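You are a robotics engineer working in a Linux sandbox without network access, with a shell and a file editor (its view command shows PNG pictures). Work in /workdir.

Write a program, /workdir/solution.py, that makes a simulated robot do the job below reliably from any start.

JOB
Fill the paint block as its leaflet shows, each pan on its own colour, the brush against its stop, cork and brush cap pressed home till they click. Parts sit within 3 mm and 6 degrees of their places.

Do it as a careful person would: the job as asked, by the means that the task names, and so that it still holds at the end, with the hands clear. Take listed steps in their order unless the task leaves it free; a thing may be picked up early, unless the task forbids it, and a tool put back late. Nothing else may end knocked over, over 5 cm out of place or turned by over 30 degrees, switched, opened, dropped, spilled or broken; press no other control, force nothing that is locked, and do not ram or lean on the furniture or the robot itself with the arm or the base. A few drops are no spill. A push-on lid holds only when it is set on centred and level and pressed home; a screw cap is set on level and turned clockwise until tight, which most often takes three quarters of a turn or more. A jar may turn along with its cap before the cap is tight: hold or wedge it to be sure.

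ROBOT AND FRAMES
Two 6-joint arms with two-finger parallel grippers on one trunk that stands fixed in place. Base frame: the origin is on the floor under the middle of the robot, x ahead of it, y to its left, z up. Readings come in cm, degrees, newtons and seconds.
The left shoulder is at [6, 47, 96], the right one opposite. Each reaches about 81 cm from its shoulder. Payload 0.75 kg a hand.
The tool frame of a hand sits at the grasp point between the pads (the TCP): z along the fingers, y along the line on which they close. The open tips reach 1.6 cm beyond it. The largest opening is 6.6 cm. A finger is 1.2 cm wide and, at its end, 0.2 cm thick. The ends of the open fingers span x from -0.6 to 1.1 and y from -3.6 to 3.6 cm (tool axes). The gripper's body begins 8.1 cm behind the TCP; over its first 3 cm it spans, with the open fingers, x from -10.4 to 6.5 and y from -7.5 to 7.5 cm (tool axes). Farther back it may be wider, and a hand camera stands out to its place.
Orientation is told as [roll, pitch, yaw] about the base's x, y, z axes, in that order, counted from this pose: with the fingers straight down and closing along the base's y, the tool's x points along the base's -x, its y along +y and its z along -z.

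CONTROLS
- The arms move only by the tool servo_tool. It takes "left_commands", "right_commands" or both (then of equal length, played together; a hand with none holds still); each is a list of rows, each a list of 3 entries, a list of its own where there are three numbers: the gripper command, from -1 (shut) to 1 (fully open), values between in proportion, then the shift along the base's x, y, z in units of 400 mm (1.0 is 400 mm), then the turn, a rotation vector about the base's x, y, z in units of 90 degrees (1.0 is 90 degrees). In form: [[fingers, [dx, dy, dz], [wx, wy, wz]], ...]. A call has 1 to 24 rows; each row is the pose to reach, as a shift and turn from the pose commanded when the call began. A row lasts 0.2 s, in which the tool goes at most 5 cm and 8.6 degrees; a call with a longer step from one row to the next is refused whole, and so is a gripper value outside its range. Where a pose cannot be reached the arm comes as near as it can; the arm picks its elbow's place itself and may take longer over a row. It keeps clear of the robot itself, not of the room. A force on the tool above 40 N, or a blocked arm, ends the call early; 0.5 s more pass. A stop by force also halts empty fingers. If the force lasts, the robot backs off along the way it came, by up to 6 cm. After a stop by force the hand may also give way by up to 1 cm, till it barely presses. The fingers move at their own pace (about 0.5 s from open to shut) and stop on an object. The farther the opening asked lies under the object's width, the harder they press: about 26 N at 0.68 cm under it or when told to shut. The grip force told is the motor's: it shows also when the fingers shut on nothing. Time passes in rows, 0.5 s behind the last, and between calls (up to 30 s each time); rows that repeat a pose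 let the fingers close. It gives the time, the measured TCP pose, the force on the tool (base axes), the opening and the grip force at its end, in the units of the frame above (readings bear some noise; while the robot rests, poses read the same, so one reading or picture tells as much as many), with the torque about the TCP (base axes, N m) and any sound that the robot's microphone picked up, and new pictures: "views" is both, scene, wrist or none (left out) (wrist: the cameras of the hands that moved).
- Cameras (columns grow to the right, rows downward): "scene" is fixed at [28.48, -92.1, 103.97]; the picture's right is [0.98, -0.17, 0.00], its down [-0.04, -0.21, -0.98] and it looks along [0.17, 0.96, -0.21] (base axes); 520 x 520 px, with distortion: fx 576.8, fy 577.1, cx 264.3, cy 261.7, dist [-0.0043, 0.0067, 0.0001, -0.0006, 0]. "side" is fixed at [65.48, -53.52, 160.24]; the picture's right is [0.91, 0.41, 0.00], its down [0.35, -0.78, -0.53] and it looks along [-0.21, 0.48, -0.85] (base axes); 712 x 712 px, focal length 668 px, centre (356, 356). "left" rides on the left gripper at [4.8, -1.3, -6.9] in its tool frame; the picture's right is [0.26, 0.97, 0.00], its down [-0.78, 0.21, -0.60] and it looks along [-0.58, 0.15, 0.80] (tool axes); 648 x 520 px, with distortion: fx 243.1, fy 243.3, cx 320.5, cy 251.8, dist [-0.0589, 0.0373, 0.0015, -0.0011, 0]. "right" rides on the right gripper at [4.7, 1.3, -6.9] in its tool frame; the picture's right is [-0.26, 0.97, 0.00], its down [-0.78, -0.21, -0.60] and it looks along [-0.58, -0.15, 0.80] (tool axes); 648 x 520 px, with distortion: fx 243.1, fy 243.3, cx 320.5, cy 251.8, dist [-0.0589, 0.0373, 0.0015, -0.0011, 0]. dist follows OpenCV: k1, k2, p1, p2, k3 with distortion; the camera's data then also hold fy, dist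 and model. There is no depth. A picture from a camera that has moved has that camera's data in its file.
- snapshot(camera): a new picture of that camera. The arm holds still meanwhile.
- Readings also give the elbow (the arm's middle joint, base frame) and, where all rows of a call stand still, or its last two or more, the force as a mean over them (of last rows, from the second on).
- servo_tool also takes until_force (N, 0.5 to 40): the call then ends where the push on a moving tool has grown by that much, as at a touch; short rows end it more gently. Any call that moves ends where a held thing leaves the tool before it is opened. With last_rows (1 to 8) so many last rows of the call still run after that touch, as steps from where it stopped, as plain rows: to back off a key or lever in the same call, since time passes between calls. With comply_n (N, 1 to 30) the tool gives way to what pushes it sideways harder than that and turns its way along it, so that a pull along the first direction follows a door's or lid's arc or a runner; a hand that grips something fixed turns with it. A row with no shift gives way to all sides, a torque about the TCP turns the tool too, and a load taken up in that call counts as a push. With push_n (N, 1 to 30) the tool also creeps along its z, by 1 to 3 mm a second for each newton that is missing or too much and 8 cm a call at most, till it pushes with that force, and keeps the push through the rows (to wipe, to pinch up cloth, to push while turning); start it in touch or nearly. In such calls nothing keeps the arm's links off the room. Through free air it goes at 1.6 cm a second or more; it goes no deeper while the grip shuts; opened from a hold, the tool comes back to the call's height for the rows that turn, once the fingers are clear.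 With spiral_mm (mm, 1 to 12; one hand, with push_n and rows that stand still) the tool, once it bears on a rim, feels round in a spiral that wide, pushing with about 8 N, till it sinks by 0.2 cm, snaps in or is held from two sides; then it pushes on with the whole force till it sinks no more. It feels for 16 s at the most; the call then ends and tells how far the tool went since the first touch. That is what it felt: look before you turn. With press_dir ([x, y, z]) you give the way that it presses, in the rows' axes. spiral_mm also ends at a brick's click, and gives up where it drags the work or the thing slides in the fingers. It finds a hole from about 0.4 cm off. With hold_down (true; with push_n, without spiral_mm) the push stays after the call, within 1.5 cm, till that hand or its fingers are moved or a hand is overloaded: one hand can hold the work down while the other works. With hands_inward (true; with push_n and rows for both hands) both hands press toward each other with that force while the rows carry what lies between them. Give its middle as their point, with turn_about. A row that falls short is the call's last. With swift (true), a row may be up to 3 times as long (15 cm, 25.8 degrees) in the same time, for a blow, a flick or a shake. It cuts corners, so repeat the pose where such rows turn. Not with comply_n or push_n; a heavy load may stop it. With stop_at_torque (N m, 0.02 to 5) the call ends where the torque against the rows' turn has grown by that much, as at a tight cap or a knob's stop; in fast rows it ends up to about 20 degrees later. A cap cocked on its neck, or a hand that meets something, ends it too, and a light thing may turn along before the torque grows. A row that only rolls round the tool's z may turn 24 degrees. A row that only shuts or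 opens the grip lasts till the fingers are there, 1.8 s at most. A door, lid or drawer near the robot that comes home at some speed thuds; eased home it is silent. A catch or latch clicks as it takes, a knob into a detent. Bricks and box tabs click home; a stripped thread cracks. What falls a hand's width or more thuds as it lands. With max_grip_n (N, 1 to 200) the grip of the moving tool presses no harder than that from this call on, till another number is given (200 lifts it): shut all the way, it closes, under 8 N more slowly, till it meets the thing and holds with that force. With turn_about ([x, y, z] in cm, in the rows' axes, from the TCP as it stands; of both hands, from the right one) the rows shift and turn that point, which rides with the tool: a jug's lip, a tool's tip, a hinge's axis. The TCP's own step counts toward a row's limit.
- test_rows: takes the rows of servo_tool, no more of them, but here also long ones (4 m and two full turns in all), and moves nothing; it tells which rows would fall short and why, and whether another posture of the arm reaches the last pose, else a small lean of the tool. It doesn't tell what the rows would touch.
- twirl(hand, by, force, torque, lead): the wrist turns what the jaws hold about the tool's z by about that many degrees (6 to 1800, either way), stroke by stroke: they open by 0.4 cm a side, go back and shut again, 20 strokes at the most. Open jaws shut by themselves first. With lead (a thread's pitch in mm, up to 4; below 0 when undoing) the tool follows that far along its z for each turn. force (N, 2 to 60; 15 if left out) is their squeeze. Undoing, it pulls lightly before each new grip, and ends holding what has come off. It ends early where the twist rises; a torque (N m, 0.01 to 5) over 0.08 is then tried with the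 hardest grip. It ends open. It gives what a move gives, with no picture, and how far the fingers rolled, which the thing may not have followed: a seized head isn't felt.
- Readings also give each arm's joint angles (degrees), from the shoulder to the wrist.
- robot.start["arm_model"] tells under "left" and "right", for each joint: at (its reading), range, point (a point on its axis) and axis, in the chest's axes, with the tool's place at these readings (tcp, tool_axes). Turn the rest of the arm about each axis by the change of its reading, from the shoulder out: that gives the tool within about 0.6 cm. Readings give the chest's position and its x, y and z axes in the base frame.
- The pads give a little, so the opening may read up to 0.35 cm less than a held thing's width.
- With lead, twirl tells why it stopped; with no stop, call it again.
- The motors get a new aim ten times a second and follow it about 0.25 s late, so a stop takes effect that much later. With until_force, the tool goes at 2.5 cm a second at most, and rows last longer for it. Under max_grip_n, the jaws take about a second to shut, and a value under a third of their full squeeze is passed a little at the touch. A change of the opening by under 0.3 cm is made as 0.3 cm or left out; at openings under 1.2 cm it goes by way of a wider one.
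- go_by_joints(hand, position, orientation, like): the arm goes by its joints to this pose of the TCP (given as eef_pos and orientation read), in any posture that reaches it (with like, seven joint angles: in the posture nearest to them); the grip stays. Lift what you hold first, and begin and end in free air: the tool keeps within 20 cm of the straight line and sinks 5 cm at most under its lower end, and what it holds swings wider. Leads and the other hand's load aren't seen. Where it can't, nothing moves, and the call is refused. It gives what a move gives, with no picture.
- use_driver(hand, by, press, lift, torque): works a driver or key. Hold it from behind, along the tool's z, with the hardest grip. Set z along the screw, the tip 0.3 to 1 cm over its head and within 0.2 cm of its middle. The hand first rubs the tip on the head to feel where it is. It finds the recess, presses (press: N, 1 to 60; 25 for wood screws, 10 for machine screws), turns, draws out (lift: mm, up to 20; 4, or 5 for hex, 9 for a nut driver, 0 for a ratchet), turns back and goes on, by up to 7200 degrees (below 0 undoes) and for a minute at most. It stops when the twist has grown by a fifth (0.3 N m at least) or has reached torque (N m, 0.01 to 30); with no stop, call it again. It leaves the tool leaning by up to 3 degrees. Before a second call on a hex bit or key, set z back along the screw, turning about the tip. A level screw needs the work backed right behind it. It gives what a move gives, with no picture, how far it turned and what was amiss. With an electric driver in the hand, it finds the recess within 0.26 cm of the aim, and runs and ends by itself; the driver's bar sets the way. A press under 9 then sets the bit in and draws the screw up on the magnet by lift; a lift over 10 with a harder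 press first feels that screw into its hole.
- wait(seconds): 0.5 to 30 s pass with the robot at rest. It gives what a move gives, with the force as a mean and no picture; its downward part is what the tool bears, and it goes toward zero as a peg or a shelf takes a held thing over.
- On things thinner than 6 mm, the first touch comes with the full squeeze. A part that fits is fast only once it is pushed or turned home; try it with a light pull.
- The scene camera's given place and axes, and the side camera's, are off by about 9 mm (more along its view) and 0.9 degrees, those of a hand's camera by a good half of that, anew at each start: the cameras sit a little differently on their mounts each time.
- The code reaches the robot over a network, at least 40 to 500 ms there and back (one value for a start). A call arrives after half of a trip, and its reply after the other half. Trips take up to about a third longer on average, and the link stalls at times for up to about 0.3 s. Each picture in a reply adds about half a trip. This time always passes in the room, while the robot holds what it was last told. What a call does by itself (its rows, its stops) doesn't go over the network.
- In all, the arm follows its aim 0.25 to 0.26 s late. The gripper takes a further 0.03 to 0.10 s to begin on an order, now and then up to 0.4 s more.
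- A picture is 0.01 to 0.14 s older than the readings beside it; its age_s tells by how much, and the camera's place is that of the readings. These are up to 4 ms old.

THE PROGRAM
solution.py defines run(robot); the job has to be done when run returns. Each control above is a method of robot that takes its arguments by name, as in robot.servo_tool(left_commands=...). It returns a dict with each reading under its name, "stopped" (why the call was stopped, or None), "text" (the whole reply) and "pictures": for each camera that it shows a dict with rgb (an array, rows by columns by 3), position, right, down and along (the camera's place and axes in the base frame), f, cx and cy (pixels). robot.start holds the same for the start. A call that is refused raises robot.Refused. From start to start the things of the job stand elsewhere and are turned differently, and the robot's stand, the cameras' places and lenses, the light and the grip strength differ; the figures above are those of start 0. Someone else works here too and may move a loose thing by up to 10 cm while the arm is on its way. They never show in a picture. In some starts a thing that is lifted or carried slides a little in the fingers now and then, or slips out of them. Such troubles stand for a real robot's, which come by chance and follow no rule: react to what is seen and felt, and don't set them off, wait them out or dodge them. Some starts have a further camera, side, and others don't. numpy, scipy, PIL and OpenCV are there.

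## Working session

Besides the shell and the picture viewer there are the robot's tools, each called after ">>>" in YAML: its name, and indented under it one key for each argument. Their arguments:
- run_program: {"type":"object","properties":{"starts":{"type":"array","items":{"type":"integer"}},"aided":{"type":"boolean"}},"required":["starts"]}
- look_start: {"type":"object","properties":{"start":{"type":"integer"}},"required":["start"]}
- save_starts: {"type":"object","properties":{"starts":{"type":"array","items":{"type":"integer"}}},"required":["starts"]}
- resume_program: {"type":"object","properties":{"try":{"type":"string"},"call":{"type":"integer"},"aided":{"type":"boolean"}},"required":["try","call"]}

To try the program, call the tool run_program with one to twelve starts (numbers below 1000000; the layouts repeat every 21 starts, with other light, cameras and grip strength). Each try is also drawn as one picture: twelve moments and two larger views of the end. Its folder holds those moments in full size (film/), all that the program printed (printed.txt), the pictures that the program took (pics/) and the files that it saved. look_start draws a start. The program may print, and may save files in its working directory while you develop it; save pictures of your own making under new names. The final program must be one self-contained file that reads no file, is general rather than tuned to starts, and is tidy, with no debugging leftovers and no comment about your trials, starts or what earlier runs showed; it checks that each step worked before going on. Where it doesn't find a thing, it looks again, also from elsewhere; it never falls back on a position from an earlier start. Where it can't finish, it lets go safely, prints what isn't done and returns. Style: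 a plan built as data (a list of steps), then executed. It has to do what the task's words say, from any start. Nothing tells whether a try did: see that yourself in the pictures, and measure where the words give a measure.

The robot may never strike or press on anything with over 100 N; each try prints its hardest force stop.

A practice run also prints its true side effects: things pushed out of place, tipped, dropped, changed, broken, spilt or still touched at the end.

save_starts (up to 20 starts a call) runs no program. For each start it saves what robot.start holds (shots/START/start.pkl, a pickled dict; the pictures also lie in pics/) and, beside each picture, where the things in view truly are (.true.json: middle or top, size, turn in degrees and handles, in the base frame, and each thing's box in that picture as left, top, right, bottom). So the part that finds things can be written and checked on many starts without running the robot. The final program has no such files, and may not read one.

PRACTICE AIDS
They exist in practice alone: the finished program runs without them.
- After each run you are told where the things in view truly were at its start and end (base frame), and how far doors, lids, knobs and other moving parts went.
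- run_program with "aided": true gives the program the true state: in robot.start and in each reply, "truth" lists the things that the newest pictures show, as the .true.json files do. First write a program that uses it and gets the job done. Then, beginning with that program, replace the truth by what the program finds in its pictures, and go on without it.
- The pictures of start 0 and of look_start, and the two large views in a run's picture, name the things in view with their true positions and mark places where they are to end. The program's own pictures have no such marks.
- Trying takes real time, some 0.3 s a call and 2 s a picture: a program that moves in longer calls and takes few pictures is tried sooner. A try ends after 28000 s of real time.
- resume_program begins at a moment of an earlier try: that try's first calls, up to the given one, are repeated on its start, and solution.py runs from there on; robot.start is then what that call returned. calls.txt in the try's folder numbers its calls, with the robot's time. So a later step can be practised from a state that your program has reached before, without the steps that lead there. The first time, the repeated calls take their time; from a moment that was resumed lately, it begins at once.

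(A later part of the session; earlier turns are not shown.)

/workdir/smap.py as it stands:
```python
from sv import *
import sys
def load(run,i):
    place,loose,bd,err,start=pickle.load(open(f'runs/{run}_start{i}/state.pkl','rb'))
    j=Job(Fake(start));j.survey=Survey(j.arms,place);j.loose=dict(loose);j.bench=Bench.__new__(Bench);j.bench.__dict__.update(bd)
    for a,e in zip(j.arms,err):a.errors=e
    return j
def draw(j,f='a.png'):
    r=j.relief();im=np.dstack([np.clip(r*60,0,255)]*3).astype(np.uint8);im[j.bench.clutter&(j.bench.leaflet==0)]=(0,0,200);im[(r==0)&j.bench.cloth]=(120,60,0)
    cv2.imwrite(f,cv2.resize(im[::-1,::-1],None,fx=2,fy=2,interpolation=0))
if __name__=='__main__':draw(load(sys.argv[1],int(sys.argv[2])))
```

View /workdir/runs/039_start154/film.png

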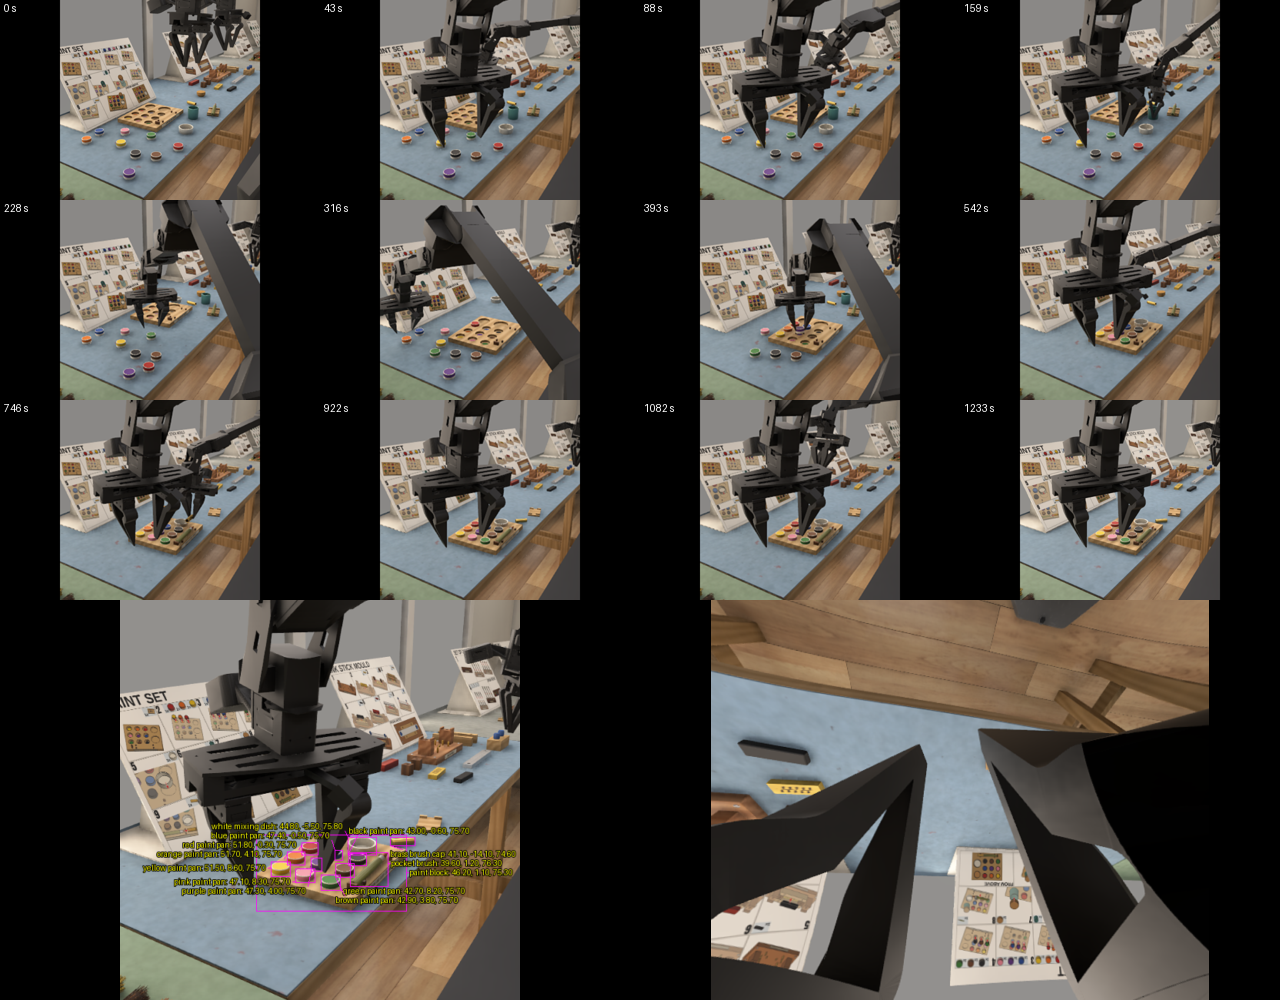

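```bash
cd /workdir; ls runs/039_start154/pics | wc -l; ls runs/039_start154/pics | tail -150 | tr '\n' ' '; cat dev_log.py; cat lib.py kv.py lv.py rp.py
```

```text
418
361_right.json 361_right.png 362_right.json 362_right.png 363_right.json 363_right.png 365_right.json 365_right.png 367_right.json 367_right.png 369_right.json 369_right.png 370_right.json 370_right.png 372_right.json 372_right.png 373_right.json 373_right.png 374_right.json 374_right.png 375_right.json 375_right.png 379_right.json 379_right.png 381_left.json 381_left.png 382_left.json 382_left.png 383_left.json 383_left.png 384_left.json 384_left.png 387_right.json 387_right.png 388_right.json 388_right.png 389_right.json 389_right.png 390_right.json 390_right.png 391_right.json 391_right.png 392_right.json 392_right.png 397_right.json 397_right.png 399_right.json 399_right.png 400_right.json 400_right.png 401_right.json 401_right.png 404_right.json 404_right.png 406_right.json 406_right.png 407_right.json 407_right.png 408_right.json 408_right.png 410_right.json 410_right.png 412_right.json 412_right.png 413_right.json 413_right.png 414_right.json 414_right.png 416_right.json 416_right.png 417_right.json 417_right.png 418_right.json 418_right.png 419_right.json 419_right.png 424_right.json 424_right.png 425_right.json 425_right.png 430_right.json 430_right.png 432_right.json 432_right.png 433_right.json 433_right.png 434_right.json 434_right.png 436_right.json 436_right.png 438_right.json 438_right.png 439_right.json 439_right.png 441_right.json 441_right.png 443_right.json 443_right.png 445_right.json 445_right.png 446_right.json 446_right.png 447_right.json 447_right.png 449_right.json 449_right.png 450_right.json 450_right.png 451_right.json 451_right.png 452_right.json 452_right.png 456_right.json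 456_right.png 457_right.json 457_right.png 463_right.json 463_right.png 465_right.json 465_right.png 466_right.json 466_right.png 467_right.json 467_right.png 469_right.json 469_right.png 471_right.json 471_right.png 472_right.json 472_right.png 473_right.json 473_right.png 475_right.json 475_right.png 477_right.json 477_right.png 478_right.json 478_right.png 479_right.json 479_right.png 482_right.json 482_right.png 483_right.json 483_right.png 484_right.json 484_right.png 485_right.json 485_right.png 489_right.json 489_right.png # development wrapper: logs and saves data
import pickle,time,sys
np.set_printoptions(precision=2,suppress=True,linewidth=200)
def dg(x): return np.r_[x[:3],np.degrees(x[3:])]
LOGF=open('dev.txt','w');KEEP=[];NC=[0]
def log(*a): print(f'[{NC[0]}]',*a,file=LOGF,flush=True)
def _wrap(owner,name,after):
    f=getattr(owner,name) if not isinstance(owner,dict) else owner[name]
    def g(*a,**k):
        r=f(*a,**k);after(r,*a,**k);return r
    if isinstance(owner,dict):owner[name]=g
    else:setattr(owner,name,g)
G=globals()
def _note(r,arm,reply,aim):
    if getattr(_note,'last',None) is not reply:NC[0]+=1
    _note.last=reply
    ls=[l for l in reply['text'].split('\n') if not l.startswith(('t:','left_','right_','chest','right joints','left joints','truth')) and l.strip()]
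    ls=[l for l in ls if not l.startswith('stops so far')]
    if ls or reply['stopped']:log('   note',ls,reply['stopped'])
_wrap(Arm,'note',_note)
def _keep(tag,view,**kw):
    KEEP.append(dict(tag=tag,n=NC[0],pic=dict(rgb=view.rgb.astype(np.uint8),f=view.focal[0],fy=view.focal[1],cx=view.centre[0],cy=view.centre[1],dist=view.dist,right=view.pose[:3,0],down=view.pose[:3,1],along=view.pose[:3,2],position=view.pose[:3,3]),hidden=np.packbits(view.hidden),cloth=getattr(view,'cloth',None),tool=view.tool,**kw))
_wrap(G,'fit_seated',lambda r,v,n,p:(log('   seated?',n,f'{r.share:.2f} {r.merit:.2f}',dg(gap(p,r.world))),_keep('seated',v,name=n,pose=p,fit=r.world)))
_wrap(G,'fit_block',lambda r,v,b,*a,**k:log('   block',v.arm.side,f'{r.share:.2f}/{r.loose_share:.2f}',r.sought,dg(gap(b,v.pose@r.pose))) if a else None)
def _mouth(r,view,pose):
    face=colour_at(view,carry(pose,0.25*ring(8)[:,[2,0,1]]-2.1*AHEAD));side=colour_at(view,carry(pose,strip(-1.5,1.5)))
    log('   mouth',r,face,side,pose[:3,3],np.degrees(heading(pose[:3,0])));_keep('mouth',view,pose=pose,result=r)
_wrap(G,'shows_mouth',_mouth)
_fp=fit_part
def fit_part(view,name,pose,*a,**k):
    r=_fp(view,name,pose,*a,**k);c=sys._getframe(1).f_code.co_name
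    if c in('feel','face_bristles','cap_on_bristles'):
        d=gap(pose,r.world);log('  ',c,name,f'{r.share:.2f}',dg(np.r_[pose[:3,:3].T@d[:3],pose[:3,:3].T@d[3:]]))
        if r.share<.7 or name in RODS:_keep(c,view,name=name,pose=pose,fit=r.world)
    return r
_fl=fit_lying
def fit_lying(view,name,pose,sweep):
    r=_fl(view,name,pose,sweep)
    if sys._getframe(1).f_code.co_name=='sight':
        log('   sight',name,f'{r.share:.2f} {r.merit:.2f}',r.world[:3,3],dg(gap(pose,r.world)))
        if r.merit<.45:_keep('sight',view,name=name,pose=pose,fit=r.world)
    return r
_pk=Hands.pick
def _pick(s,arm,name,pose,hold,*a):
    log('pick',name,arm.side,'at',pose[:3,3],'lean',round(np.degrees(tilt(hold@frame(FINGERS_DOWN)))),'swerve',round(np.degrees(wrap(heading(pose[:3,0])-arm.bearing(pose[:3,3])))))
    r=_pk(s,arm,name,pose,hold,*a);a and log("   tight hold",carry(hold,TIP),"span",span(name,hold));log('   picked',r,arm.reading('grip_width'),dg(gap(inv(hold),arm.held)) if r else '');return r
Hands.pick=_pick
_wrap(Hands,'put_down',lambda r,s,arm,spot:log('   put down'))
_wrap(Scene,'lose',lambda r,s,n:log('   LOST',n))
_wrap(Scene,'recognise',lambda r,s,v:(log('   recognise; still lost',list(s.lost)),[_keep('search',x,lost=list(s.lost)) for x in v]))
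_wrap(Scene,'find_block',lambda r,s,a:log('   FOUND BLOCK',s.survey.place))
_wrap(Dragging,'best_route',lambda r,s:log('route',(r[0]*[1,1,57.3]).round(1).tolist(),r[1]))
_wrap(Dragging,'best_stroke',lambda r,s,g:log('stroke',r[0].side,r[1][:3,3],'lean',round(np.degrees(tilt(r[1]@frame(FINGERS_DOWN)))),r[2].round(1),r[3]*[1,1,57.3]))
_gd=Job.guide
def _guide(s,arm,seat,moves,*a,**k):
    out=[]
    for m in moves:
        _gd(s,arm,seat,[m],*a,**k);out.append(f"{(inv(seat)@arm.pose@arm.held)[:3,3]} F{np.round(arm.reading('contact_force')).astype(int)}")
    log('   guide swerve',round(np.degrees(wrap(heading(seat[:3,0])-arm.bearing(seat[:3,3])))),' | '.join(out))
Job.guide=_guide
_wrap(G,'press',lambda r,f,*a:log('   press',[(a.side,v.round(0),carry(a.pose,TIP),a.reading('contact_force')) for a,v in f.items()]))
_wrap(Survey,'update',lambda r,s,v,f,*a:log('   update refused',s.place*[1,1,57.3]) if not r else None)
_wrap(Job,'face_bristles',lambda r,s,arm,home:log('   faced tip',r,'mouth',carry(inv(home)@arm.pose@arm.held,CAP_MOUTH)))
_wrap(Job,'cap_on_bristles',lambda r,s,arm:log('   cap on bristles: way',r[1]))
_wrap(Job,'inspect',lambda r,s,arm,n:log('   inspect',n,dg(gap(np.eye(4),r))))
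MOVES=[]
_fo=Arm.follow
def _follow(arm,path,*a,**k):
    rec=dict(n=NC[0],side=arm.side,by=[sys._getframe(i).f_code.co_name for i in(1,2,3)],q0=arm.joints,aim0=arm.aim,sag=arm.drift.copy(),path=np.array(path),part=arm.part)
    _fo(arm,path,*a,**k);rec.update(q=arm.joints,aim=arm.aim,F=arm.reading('contact_force'),t=arm.reply['t']);MOVES.append(rec)
Arm.follow=_follow
_at=attempt
def attempt(title,action,*a):
    log('==',title,'t',round(time.process_time()))
    def act(*a):
        if a:attempt.job=a[0]
        try:action(*a)
        except Exception as e:
            import traceback;log('TROUBLE',e,[f.name for f in traceback.extract_tb(e.__traceback__)]);isinstance(e,Trouble) or (log(traceback.format_exc()),print('BUG',repr(e)));raise
    r=_at(title,act,*a)
    if title=='look over the table' and r:
        j=a[0];log('block',j.survey.place*[1,1,57.3],'front',j.bench.front,{n:p[:2,3].round(1).tolist() for n,p in j.loose.items()},list(j.lost))
        pickle.dump((j.survey.place,j.loose,j.bench.__dict__,[x.errors for x in j.arms],j.left.robot.start),open('state.pkl','wb'))
    return r
_run=run
def run(robot):
    try:_run(robot)
    finally:
        j=attempt.job;log('end block',j.survey.place*[1,1,57.3] if j.survey else None);pickle.dump(KEEP,open('keep.pkl','wb'));pickle.dump(MOVES,open('moves.pkl','wb'))
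_fr=fit_resting
def fit_resting(views,name,point):
    r=_fr(views,name,point)
    if r[0]>.35 or sys._getframe(1).f_code.co_name=='fallen':log('   resting',sys._getframe(2).f_code.co_name,len(views),name,f'{r[0]:.2f}',middle(name,r[1]),'tilt',round(np.degrees(tilt(r[1]))),'top',round(np.degrees(heading(r[1][:3,2]))))
    if sys._getframe(2).f_code.co_name=='find_fallen' and len(views)==2 and hasattr(views[0],'block'):[_keep('resting',v,name=name,rest=r[1],merit=r[0]) for v in views]
    return r
_tu=Hands.turn_up
def _turn_up(s,name,pose):
    log('turn_up',name);_tu(s,name,pose);log('   turned',name,middle(name,s.lost[name]),'tilt',round(np.degrees(tilt(s.lost[name]))),'top',round(np.degrees(heading(s.lost[name][:3,2]))))
Hands.turn_up=_turn_up
import glob,pickle,json,time,sys
for _f in sorted(glob.glob('/workdir/src/*.py')):
    exec(compile(open(_f).read(),_f,'exec'))
from mont import mont
np.set_printoptions(precision=2,suppress=True,linewidth=200)
def dg(x): return np.r_[x[:3],np.degrees(x[3:])]
def truth_of(i): return {t['name']:t for f in glob.glob(f'/workdir/shots/{i}/pics/*.true.json') for t in json.load(open(f))['things']}
def overlay(view,items,scale=1,crop=None):
    im=np.clip(view.rgb,0,255).astype(np.uint8)[:,:,::-1]
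    x0,y0,x1,y1=crop or (0,0,im.shape[1],im.shape[0])
    x0=max(0,int(x0));y0=max(0,int(y0))
    im=cv2.resize(im[y0:int(y1),x0:int(x1)],None,fx=scale,fy=scale,interpolation=cv2.INTER_CUBIC)
    for pose,table,col in items:
        px=view.project(carry(pose,table[:,:3]))
        for u in px[view.clear(px)]: cv2.circle(im,tuple(np.round((u-[x0,y0]+.5)*scale-.5).astype(int)),1,col,-1)
    return im
from lib import *
def kview(k):
    v=View(k['pic']);v.hidden=np.unpackbits(k['hidden']).reshape(v.hidden.shape);v.cloth=k['cloth'];v.tool=k['tool']
    if v.cloth is not None:v.bare=(colour_gap(v.smooth,"cloth",v.cloth)<0.75).astype(np.uint8)
    return v
def keeps(run,i):return pickle.load(open(f'runs/{run}_start{i}/keep.pkl','rb'))
def crop(v,P,r,size=300,items=()):
    c=v.pixels(P[:3,3]);im=overlay(v,items,size/(2*r),(c[0]-r,c[1]-r,c[0]+r,c[1]+r));return im
from smap import *
from PIL import Image
def look_views(run,i,count=16):
    j=load(run,i);vs=[]
    for f in sorted(glob.glob(f'runs/{run}_start{i}/pics/*_left.png')+glob.glob(f'runs/{run}_start{i}/pics/*_right.png'))[2:2+count]:
        d=json.load(open(f[:-3]+'json'));d['rgb']=np.array(Image.open(f).convert('RGB'));arm=j.left if 'left' in f else j.right
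        arm.reply=dict(arm.reply,pictures={arm.side:d})
        if arm.mount is arm.drawn_mount:
            m,s=find_mount(arm,View(d));arm.mount=m if s>.7 else arm.mount
        v=hand_view(arm);arm.joints=v.joints;vs.append(v)
    for a in j.arms:a.cloth=commonest_colour([v for v in vs[:8] if v.arm is a])
    for v in vs:read_colours(v)
    return j,vs
# offline replay of the look-over from a run's pictures
from sv import *
import os
def pics(run,i):
    out=[]
    for f in sorted(glob.glob(f'runs/{run}_start{i}/pics/*.json')):
        n,side=os.path.basename(f)[:-5].split('_')
        if int(n)>0 and side in('left','right'):out.append((int(n),side,f))
    return out
def loadpic(f):
    d=json.load(open(f));d['rgb']=cv2.imread(f[:-5]+'.png')[:,:,::-1].copy();return d
class Replay(Job):
    def __init__(s,run,i):
        start=pickle.load(open(f'runs/{run}_start{i}/state.pkl','rb'))[4]
        super().__init__(Fake(start));s.pics=pics(run,i)
        s.moves={m['n']:m for m in pickle.load(open(f'runs/{run}_start{i}/moves.pkl','rb'))}
    def travel(s,arm,goal,alone=True,look=False):
        n,side,f=s.pics.pop(0);assert side==arm.side,(n,side)
        d=loadpic(f);arm.reply={'pictures':{side:d},f'{side}_grip_width':6.61}
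        arm.joints=arm.chain.posture(View(d).pose@inv(arm.drawn_mount));s.n=n
    def view_from(s,arm,*a,**k):
        s.travel(arm,None);return hand_view(arm)
if __name__=='__main__':
    run=sys.argv[1]
    up=Survey.update
    def update(s,view,fit):
        d=dg(gap(s.block,view.pose@fit.pose));r=up(s,view,fit);print('  ',view.arm.side,f'{fit.share:.2f}',fit.sought,d,r,np.round(getattr(s,'chi',0),1));return r
    Survey.update=update
    for i in map(int,sys.argv[2:]):
        print(i);j=Replay(run,i);t=time.time()
        if os.environ.get('FAST'):
            import builtins;Job.map_table=lambda *a:None;globals()['find_parts']=lambda *a:{}
            Scene.look_over.__globals__['find_parts']=lambda *a:{}
        j.look_over();print(j.survey.place*[1,1,57.3],time.time()-t)
        for a in j.arms:e=a.errors;print('    ',np.degrees(e[:6]).round(1),dg(e[6:12]).round(2),dg(e[12:]).round(2),dg(gap(a.drawn_mount,a.mount)))
```

```bash
cd /workdir && cat src/i_hands.py
```

```text
# ---------------------------------------------------------------- picking up and putting down

GRIP_HEIGHTS = dict({name: 0.95 for name in PAINT}, dish=1.0, pot=1.1, cork=1.35)   # of the tips over a part's foot
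# Where along a rod it is held, the hand's bearing, and its best lean in degrees.
ROD_GRIPS = {"brush": (-0.6, np.pi, 15), CAPPED: (-0.6, np.pi, 15), "cap": (1.45, 0.0, 0)}
STEEPEST = 33                                           # the tool's greatest lean at a well, degrees
LANDINGS = {0: 0, 12: 4, 25: 12, 90: 70}                # the cost of letting go of a fallen part at each tilt
WAISTS = {"cork": 1.5, "cap": 2.8}                      # how far from its foot a fallen part is held, if not halfway
TIPPING_ROOM = 2.3                                      # the reach that it takes to tip a part into its well
WIDE, NARROW = 1.6, 1.0                                 # the fingers' play round a part that lies free, or hemmed in
ACROSS = tool_at((0, 0, 0), 0, 0)                       # a hold across a part


def span(name, hold=ACROSS):
    """How far a part keeps the fingers apart in a hold: by its diameter or, if held by its ends, by its length."""
    radius, length = SIZES[name]
    return length if name in RODS and abs(hold[0, 1]) > 0.7 else 2 * radius


def spans(arm, name, hold=ACROSS):
    """Whether the shut fingers stand as far apart as they do on this part."""
    return abs(arm.reading("grip_width") + 0.13 - span(name, hold)) < 0.35


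def open_for(name, hold=ACROSS, play=WIDE):
    return min(span(name, hold) + play, OPEN)


def holds_for(name, steepest):
    """Ways to hold a part, the best first: a cost and the tool's pose in the part's frame."""
    if name in RODS:
        x, bearing, best = ROD_GRIPS[name]
        return [(abs(lean - best), tool_at((x, 0, -0.38), bearing, np.radians(lean)))
                for lean in sorted(range(-15, steepest, 5), key=lambda lean: abs(lean - best))]
    # At the end of the arm's reach, the fingertips may stay short of the part's middle.
    return [(lean + 50 * short, tool_at((-short * SIZES[name][0], 0, GRIP_HEIGHTS[name]), 0, np.radians(lean)))
            for short in (0, 0.2, 0.42) for lean in range(45 if short else 9, steepest + 1, 3)]


def tight_holds(name):
    """Sets of holds for a rod that lies badly, each with the angle by which shutting turns the rod, and with costs.

    The fingers go across it anywhere, round the cap by its ends or, as a last resort, aslant over its middle.
    """
    places = np.arange(-1.5, 1.6, 0.25) if name == "cap" else np.arange(-5.5, 3.6, 0.5)
    sets = [(0, [(x, 0, -0.35) for x in places], (0, 180))]
    sets += [(0, list(product([0], (-0.4, 0, 0.4), (-0.25, 0.2))), (90, -90))] * (name == "cap")
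    sets += [(skew, [(0, 0, -0.35)], (0, 180)) for skew in (-0.7, -0.35, 0.35, 0.7)]
    for skew, tips, bearings in sets:
        ways = list(product(tips, np.radians(bearings), np.radians(range(-30, 46, 15))))
        costs = [2 * np.hypot(x, y) + 20 * (z > 0) + 250 * abs(skew) for (x, y, z), _, _ in ways]
        yield skew, np.array([tool_at(*way) for way in ways]), np.array(costs)


def middle(name, pose):
    return carry(pose, UP * (0 if name in RODS else SIZES[name][1] / 2))


def squared(name, pose, yaw):
    """The level pose with this yaw and the same middle."""
    return flat(*(middle(name, pose) - middle(name, np.eye(4))), yaw)


def slipped(name, held):
    """Poses in the tool's frame to which a held part may have slid or swung, each with how unlikely it is."""
    depth = 0 if name in RODS else SIZES[name][1] - carry(inv(held), TIP)[2]
    for swung in range(-60, 61, 10) if name in RODS else (-20, 0, 20):
        pivot = frame(turn(LEFT * np.radians(swung)), TIP) @ frame(origin=-TIP)
        for ahead in (-0.7, 0, 0.7):
            for down in np.arange(0, max(depth, 0) + 0.3, 0.6):
                slid = shifted(held, ahead * AHEAD - down * held[:3, 2])
                yield 0.002 * abs(swung) + 0.05 * abs(ahead) + 0.02 * down, pivot @ slid


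def slant(tools):
    """A cost for each of the tool's poses that grows with its lean, and with one finger's standing lower."""
    leans = np.degrees(np.arccos(np.clip(-tools[:, 2, 2], -1, 1)))
    return np.where(leans < 54, leans ** 2 / 200 + 150 * tools[:, 2, 1] ** 2, np.inf)


def way_to(arm, name, pose, hold, relief, reserve=0.0):
    """Of the poses that come to the same for a part, the one that suits the arm best with this hold, and its cost."""
    if name in RODS:
        angles = np.arange(-15, 16, 5)
        poses = [squared(name, pose, heading(pose[:3, 0])) @ frame(turn(AHEAD * a)) for a in np.radians(angles)]
    else:
        angles = np.arange(-90, 91, 10)
        poses = [squared(name, pose, arm.bearing(pose[:3, 3]) + a) for a in np.radians(angles)]
    costs = abs(angles) * (2.0 if name in RODS else 0.15)
    cost, best = cheapest(arm, np.array(poses) @ hold, costs, relief, open_for(name, hold), reserve)
    return cost, None if best is None else poses[best]


class Hands(Scene):
    """Takes parts up, carries them and sets them down."""

    def takers(self, name):
        return [self.right] if name in RODS else self.arms

    def berth(self, name):
        """A part's home, the relief that the hand has to clear there, and the reach that it needs to spare."""
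        if name in RODS:
            return self.home(name), self.relief("block", *RODS), 0.0
        return self.home(name), self.relief(name, *["pot"] * (name == "cork")), TIPPING_ROOM

    def grasps(self, arm, name, berth, steepest, reserve):
        """The best grasp that also serves at the berth: cost, arm, the part's pose and the hold on it."""
        relief, best = self.relief(name), (np.inf, arm, None, None)
        for cost, hold in holds_for(name, steepest):
            if cost < best[0]:
                there = way_to(arm, name, berth[0], hold, *berth[1:])[0]
                if there < np.inf:
                    here, pose = way_to(arm, name, self.loose[name], hold, relief, reserve)
                    best = min(best, (cost + there + here, arm, pose, hold), key=lambda grasp: grasp[0])
        return best

    def fetch(self, name):
        """Takes a part in a hold that can also put it home; one that lies badly for that is first set aside."""
        if any(arm.part for arm in self.arms):
            raise Trouble("a hand is not free")
        for _ in range(10):
            self.find_lost()
            if name == "cap" and self.by_block(name, self.loose[name][:3, 3]):
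                self.free_rod(name)
                continue
            if name == "cap" and not self.mouth_known:
                self.find_mouth()
                continue
            berth = self.berth(name)
            cost, arm, pose, hold = min((self.grasps(arm, name, berth, STEEPEST, 0.2) for arm in self.takers(name)),
                                        key=lambda grasp: grasp[0] + 3 * grasp[1].parked)
            if cost == np.inf:
                self.set_aside(name, self.block)
            elif self.pick(arm, name, pose, hold):
                return arm
        raise Trouble(f"the {name} can't be taken in a way that serves")

    def find_lost(self):
        """Finds the lost parts, and stands up those that have fallen over."""
        for _ in range(6):
            toppled = self.search()
            if toppled is None:
                return
            self.turn_up(*toppled)
        raise Trouble("a fallen part doesn't come upright")

    def turnings(self, arm, name, pose):
        """Ways to take a fallen part across its middle and set it down better: cost, arm, hold and both poses."""
        relief, opening = self.relief(), open_for(name)
        starts = np.array([pose @ flat(0, 0, 0, spin) for spin in np.radians(range(0, 360, 15))])
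        spots = [np.r_[spot[:2, 3], TABLE] for _, spot in self.free_spots(arm, name, arm.chain.shoulder, self.block)]
        ways = list(product(spots, range(0, 360, 30), [90] if name == "cap" else LANDINGS, (1, -1)))
        ends = np.array([resting(name, spot, arm.bearing(spot) + np.radians(side), sign * np.radians(tipped))
                         for spot, side, tipped, sign in ways])
        # If it has to lie on its side once more, its top had best point toward the arm.
        costs = np.array([LANDINGS[tipped] + 25 * (tipped == 90) * sign * np.cos(np.radians(side))
                          for _, side, tipped, sign in ways])
        for lean in np.radians(range(-180, 180, 5)) if ways else ():
            hold = tool_at(UP * WAISTS.get(name, SIZES[name][1] / 2), 0, lean) @ flat(0, 0, 0.3)
            here, start = cheapest(arm, starts @ hold, slant(starts @ hold), relief, opening)
            if here < np.inf:
                there, end = cheapest(arm, ends @ hold, costs + slant(ends @ hold), relief, opening, 0.5)
                if there < np.inf:
                    yield here + there, arm, hold, starts[start], ends[end]

    def turn_up(self, name, pose):
        """Lays the cap down, or brings a fallen part upright or as much nearer to that as one hold allows."""
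        self.lost[name] = pose
        options = [option for arm in self.arms for option in self.turnings(arm, name, pose)]
        if not options:
            self.bench.clutter &= norm(MAP - self.floor_under(middle(name, pose)), axis=-1) > 5
            raise Trouble(f"the fallen {name} is out of reach")
        _, arm, hold, start, end = min(options, key=lambda option: option[0])
        arm.width = open_for(name)
        self.travel(arm, shifted(start @ hold, UP * (SIZES[name][0] + 2.5)))
        arm.descend(start @ hold, SIZES[name][0])
        arm.grip(0)
        if not spans(arm, name):
            raise Trouble(f"the fallen {name} is not between the fingers")
        hold = inv(start) @ arm.pose
        arm.lift(6)
        self.travel(arm, shifted(end @ hold, UP * 6))
        arm.move(shifted(end @ hold, UP * 1.0), 0.8)
        arm.move(shifted(end @ hold, UP * -0.15), 0.3, free=False)
        self.lost[name] = end
        arm.grip(open_for(name))
        arm.lift(SIZES[name][1] + 1)

    def find_mouth(self):
        """Looks at an end of the cap from the front; the mouth is the dark one."""
        arm, pose = self.right, self.loose["cap"]
        ways = [(end, side, lean) for end in (0, 180) for side in (-30, -15, 0, 15, 30) for lean in (25, 35)]
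        tools = np.array([tool_at(pose[:3, 3], heading(pose[:3, 0]) + np.radians(end + side), np.radians(lean))
                          @ frame(origin=(1.0, 0, -4.5)) for end, side, lean in ways])
        best = cheapest(arm, tools, abs(np.array(ways) - (0, 0, 35)) @ (0, 1, 1), self.relief() + 1, OPEN)[1]
        if best is None:
            return self.set_aside("cap", self.block)
        arm.width = OPEN
        self.travel(arm, tools[best], look=True)
        view = self.look(arm)
        self.sight(view, "cap")
        now = self.loose.get("cap")
        if now is not None and norm(gap(pose, now)[:3]) < 1.5 and abs(now[:3, 0] @ pose[:3, 0]) > 0.95:
            if (view.pose[:3, 3] - now[:3, 3]) @ now[:3, 0] > 0:
                now = now @ flat(0, 0, 0, np.pi)
            self.loose["cap"] = now if shows_mouth(view, now) else now @ flat(0, 0, 0, np.pi)
            self.mouth_known = True

    def free_spots(self, arm, name, near, block, keep_out=np.False_):
        """Poses on the cloth, with costs, for a part on its way to a block that will stand at `block`, if any."""
        radius = SIZES[name][1] / 2 + 0.3 if name in RODS else SIZES[name][0]
        room = room_in(self.bench.cloth & (self.relief(name) == 0) & ~keep_out) - radius
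        costs = (0.5 * arm.lean_for(MAP) + 12 * np.maximum(2.6 - room, 0) + 0.3 * norm(MAP - near, axis=-1)
                 + np.where(room < 1.3, np.inf, 0))
        if block is not None:
            home = (block @ HOMES[name])[:3, 3]
            costs += np.min([np.maximum(each.lean_for(MAP) - 12, 0) + 3 * max(each.lean_for(home) - 18, 0)
                             for each in self.takers(name)], axis=0)
        for _ in range(6):
            if costs.min() < np.inf:
                point = MAP[np.unravel_index(costs.argmin(), costs.shape)] + UP * (0.65 if name in RODS else 0)
                yield costs.min(), flat(*point, arm.bearing(point) + (np.pi if name in BRUSHES else 0))
                costs[norm(MAP - point, axis=-1) < 4] = np.inf

    def set_aside(self, name, block, keep_out=np.False_):
        """Moves a part to a free spot that is easy to reach."""
        options, point = [], self.loose[name][:3, 3]
        for arm in self.arms:
            near = norm(point - arm.chain.shoulder) < SPAN - WRIST[2] + TIP[2]
            for cost, spot in self.free_spots(arm, name, point, block, keep_out) if near else ():
                grasp = self.grasps(arm, name, (spot, self.relief(name), 0.5), 54, -0.8)
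                if grasp[0] < np.inf:
                    options.append((cost + grasp[0], *grasp[1:], spot))
                    break
        if options:
            _, arm, pose, hold, spot = min(options, key=lambda option: option[0])
            if self.pick(arm, name, pose, hold):
                self.put_down(arm, [spot])
        elif name in RODS:
            self.free_rod(name)
        else:
            self.stuck.add(name)
            arm = self.nearest_arm(point)
            arm.width = OPEN
            self.view_from(arm, point, 4, 45)
            self.sight(self.look(arm), name)
            raise Trouble(f"the {name} seems to be out of reach")

    def free_rod(self, name):
        """Takes a rod wherever the fingers can get at it, and lays it in the open."""
        relief, options = self.relief(name), []
        if name in self.stuck:
            relief = -grown(-relief, CELL)
        for arm, (skew, holds, costs) in product(self.arms, tight_holds(name)):
            pose, play = self.loose[name] @ flat(0, 0, 0, skew), NARROW + 3.2 * abs(skew)
            tools, opening = pose @ holds, open_for(name, holds[0], play)
            cost, best = cheapest(arm, tools, costs + slant(tools), relief, opening, -0.8)
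            if best is not None:
                options.append((cost + 25 * (arm not in self.takers(name)), arm, pose, holds[best], play))
        if not options:
            self.stuck.add(name)
            raise Trouble(f"the fingers can't get at the {name}")
        _, arm, pose, hold, play = min(options, key=lambda option: option[0])
        if self.pick(arm, name, pose, hold, play):
            self.empty(arm)

    def sight(self, view, name):
        """Fits a loose part anew in a close picture; one that is not there counts as lost."""
        if name in self.loose:
            pose = self.loose[name]
            raised = self.by_block(name, pose[:3, 3])
            fit = self.fit_on_block(view, name, pose) if raised else fit_lying(view, name, pose, 1.2)
            self.loose[name] = fit.world
            enough = 0.5 if name == "cap" and not raised else 0.3   # the edges of other things can pass for a cap
            if fit.merit < enough and fit.share * fit.shown * colour_merit(view, name, fit.world) < 0.75:
                self.loose[name] = pose
                self.lose(name)
        if self.lost:
            self.recognise([view])

    def pick(self, arm, name, pose, hold, play=WIDE):
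        """Takes a part that lies at about this pose. Tells False if a last look shows that it lies elsewhere."""
        height = 1.8 if name in RODS else SIZES[name][1]
        arm.width = open_for(name, hold, play)
        self.travel(arm, shifted(pose @ hold, UP * (height + 1.5)), look=True)
        before = self.loose[name]
        self.sight(self.look(arm), name)
        if self.lost:
            return False
        now = self.loose[name]
        shift = middle(name, now) - middle(name, before)
        yaw = wrap(heading(now[:3, 0]) - heading(before[:3, 0])) if name in RODS else 0.0
        if norm(shift) > 1.2 or abs(yaw) > 0.2:
            return False
        pose = nudged(pose, np.r_[shift, 0, 0, yaw])
        arm.descend(pose @ hold, height - 0.6)
        self.clasp(arm, name, pose)
        return True

    def clasp(self, arm, name, pose):
        """Shuts the fingers on a part that lies between them."""
        arm.grip(0)
        if not spans(arm, name, inv(pose) @ arm.pose):
            raise Trouble(f"the {name} is not between the fingers")
        arm.part, arm.held = name, inv(arm.pose) @ pose
        arm.held[1, 3] = 0
        arm.hold = inv(arm.held)
        del self.loose[name]

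    def release(self, arm, play):
        """Opens the fingers by so much."""
        name, arm.part = arm.part, None
        self.loose[name] = arm.pose @ arm.held
        arm.grip(open_for(name, arm.hold, play))

    def feel(self, view):
        """Fits the held part anew, since it may slide or swing in the fingers. Tells whether it still sits well."""
        arm, name = view.arm, view.arm.part
        if not spans(arm, name, arm.hold):
            raise Trouble(f"the {name} has slipped")
        turns, axes = np.array([1.5, 8, 1.5]), view.tool[:3, :3]
        if name in RODS:
            turns, axes = np.array([0.01, 0.7 if name == "cap" else 2, 1.5]), None
        for slips, freedom in (([(0, arm.held)], turns), (slipped(name, arm.held), turns * (4, 2, 1))):
            fits = [(fit_part(view, name, view.tool @ held, [0.4, 0.06, 0.16], freedom, [0.4, 0, 0.4], axes), doubt)
                    for doubt, held in slips]
            fit, doubt = max(fits, key=lambda pair: pair[0].share - pair[1])
            if fit.share - doubt > (0.72 if name == "cap" else 0.5 if name in RODS else 0.58):
                arm.held = inv(view.tool) @ fit.world
                slip = gap(inv(arm.hold), arm.held)
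                return norm(slip[:3]) < 0.9 and norm(slip[3:]) < np.radians(9)
        return False

    def let_go(self, arm):
        """Opens the fingers, lifts them and takes a picture of the part."""
        name = arm.part
        if name in RODS:
            press({arm: np.zeros(3)})
        self.release(arm, 0.9 if name in BRUSHES else 1.3)
        arm.lift(3.5 if name in RODS else SIZES[name][1] + 1, look=True)

    def put_down(self, arm, spots):
        """Sets the held part down on the first of these spots that the hand can get to. A rod may hang aslant."""
        def hold():
            return arm.hold if name in RODS else inv(arm.held)

        name, relief = arm.part, self.relief()
        turns = [flat(0, 0, 0, yaw) for yaw in np.radians((0, 45, -45, 90, -90, 135, -135, 180))]
        poses = (way_to(arm, name, spot @ turned, hold(), relief, -0.4)[1] for spot in spots for turned in turns)
        pose = next((pose for pose in poses if pose is not None), None)
        if pose is None:
            raise Trouble(f"there is no room to put the {name} down")
        self.travel(arm, shifted(pose @ hold(), UP * (1.2 + DROOP.get(name, 0))), look=True)
        felt = self.feel(self.look(arm))
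        lowest = carry(pose @ hold() @ arm.held, body_points(name))[:, 2].min()
        goal = arm.within_reach(shifted(pose @ hold(), UP * (TABLE - 0.1 - lowest)))
        arm.move(goal, 0.3, free=False)
        if felt and gap(goal, arm.pose)[2] > 0.75:
            self.bench.cloth &= norm(MAP - pose[:3, 3], axis=-1) > 5
            raise Trouble(f"something lies where the {name} was to be put down")
        self.let_go(arm)
        self.sight(self.look(arm), name)

    def empty(self, arm):
        """Sets down what the hand holds on a free spot near it, one that is handy to the block if it can."""
        if arm.part:
            self.put_down(arm, (spot for block in (self.block, None)
                                for _, spot in self.free_spots(arm, arm.part, arm.pose[:3, 3], block)))

    def recover(self):
        """After a trouble: frees and lifts the hands, makes sure of the block, and sets down what is still held."""
        busy = [arm for arm in self.arms if not arm.parked]
        for arm in busy:
            if arm.part and not spans(arm, arm.part, arm.hold):
                self.lost[arm.part], arm.part = arm.pose @ arm.held, None
            if not arm.part and arm.width == 0 and arm.reading("grip_width") > 0.5:
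                arm.grip(arm.reading("grip_width") + 1.3)
            arm.lift(2.5)
        if self.loose or self.lost or self.seated:
            arm = max(self.arms, key=lambda arm: (arm.part is not None, arm in busy, arm is self.right))
            self.find_block(arm)
            self.empty(arm)
```

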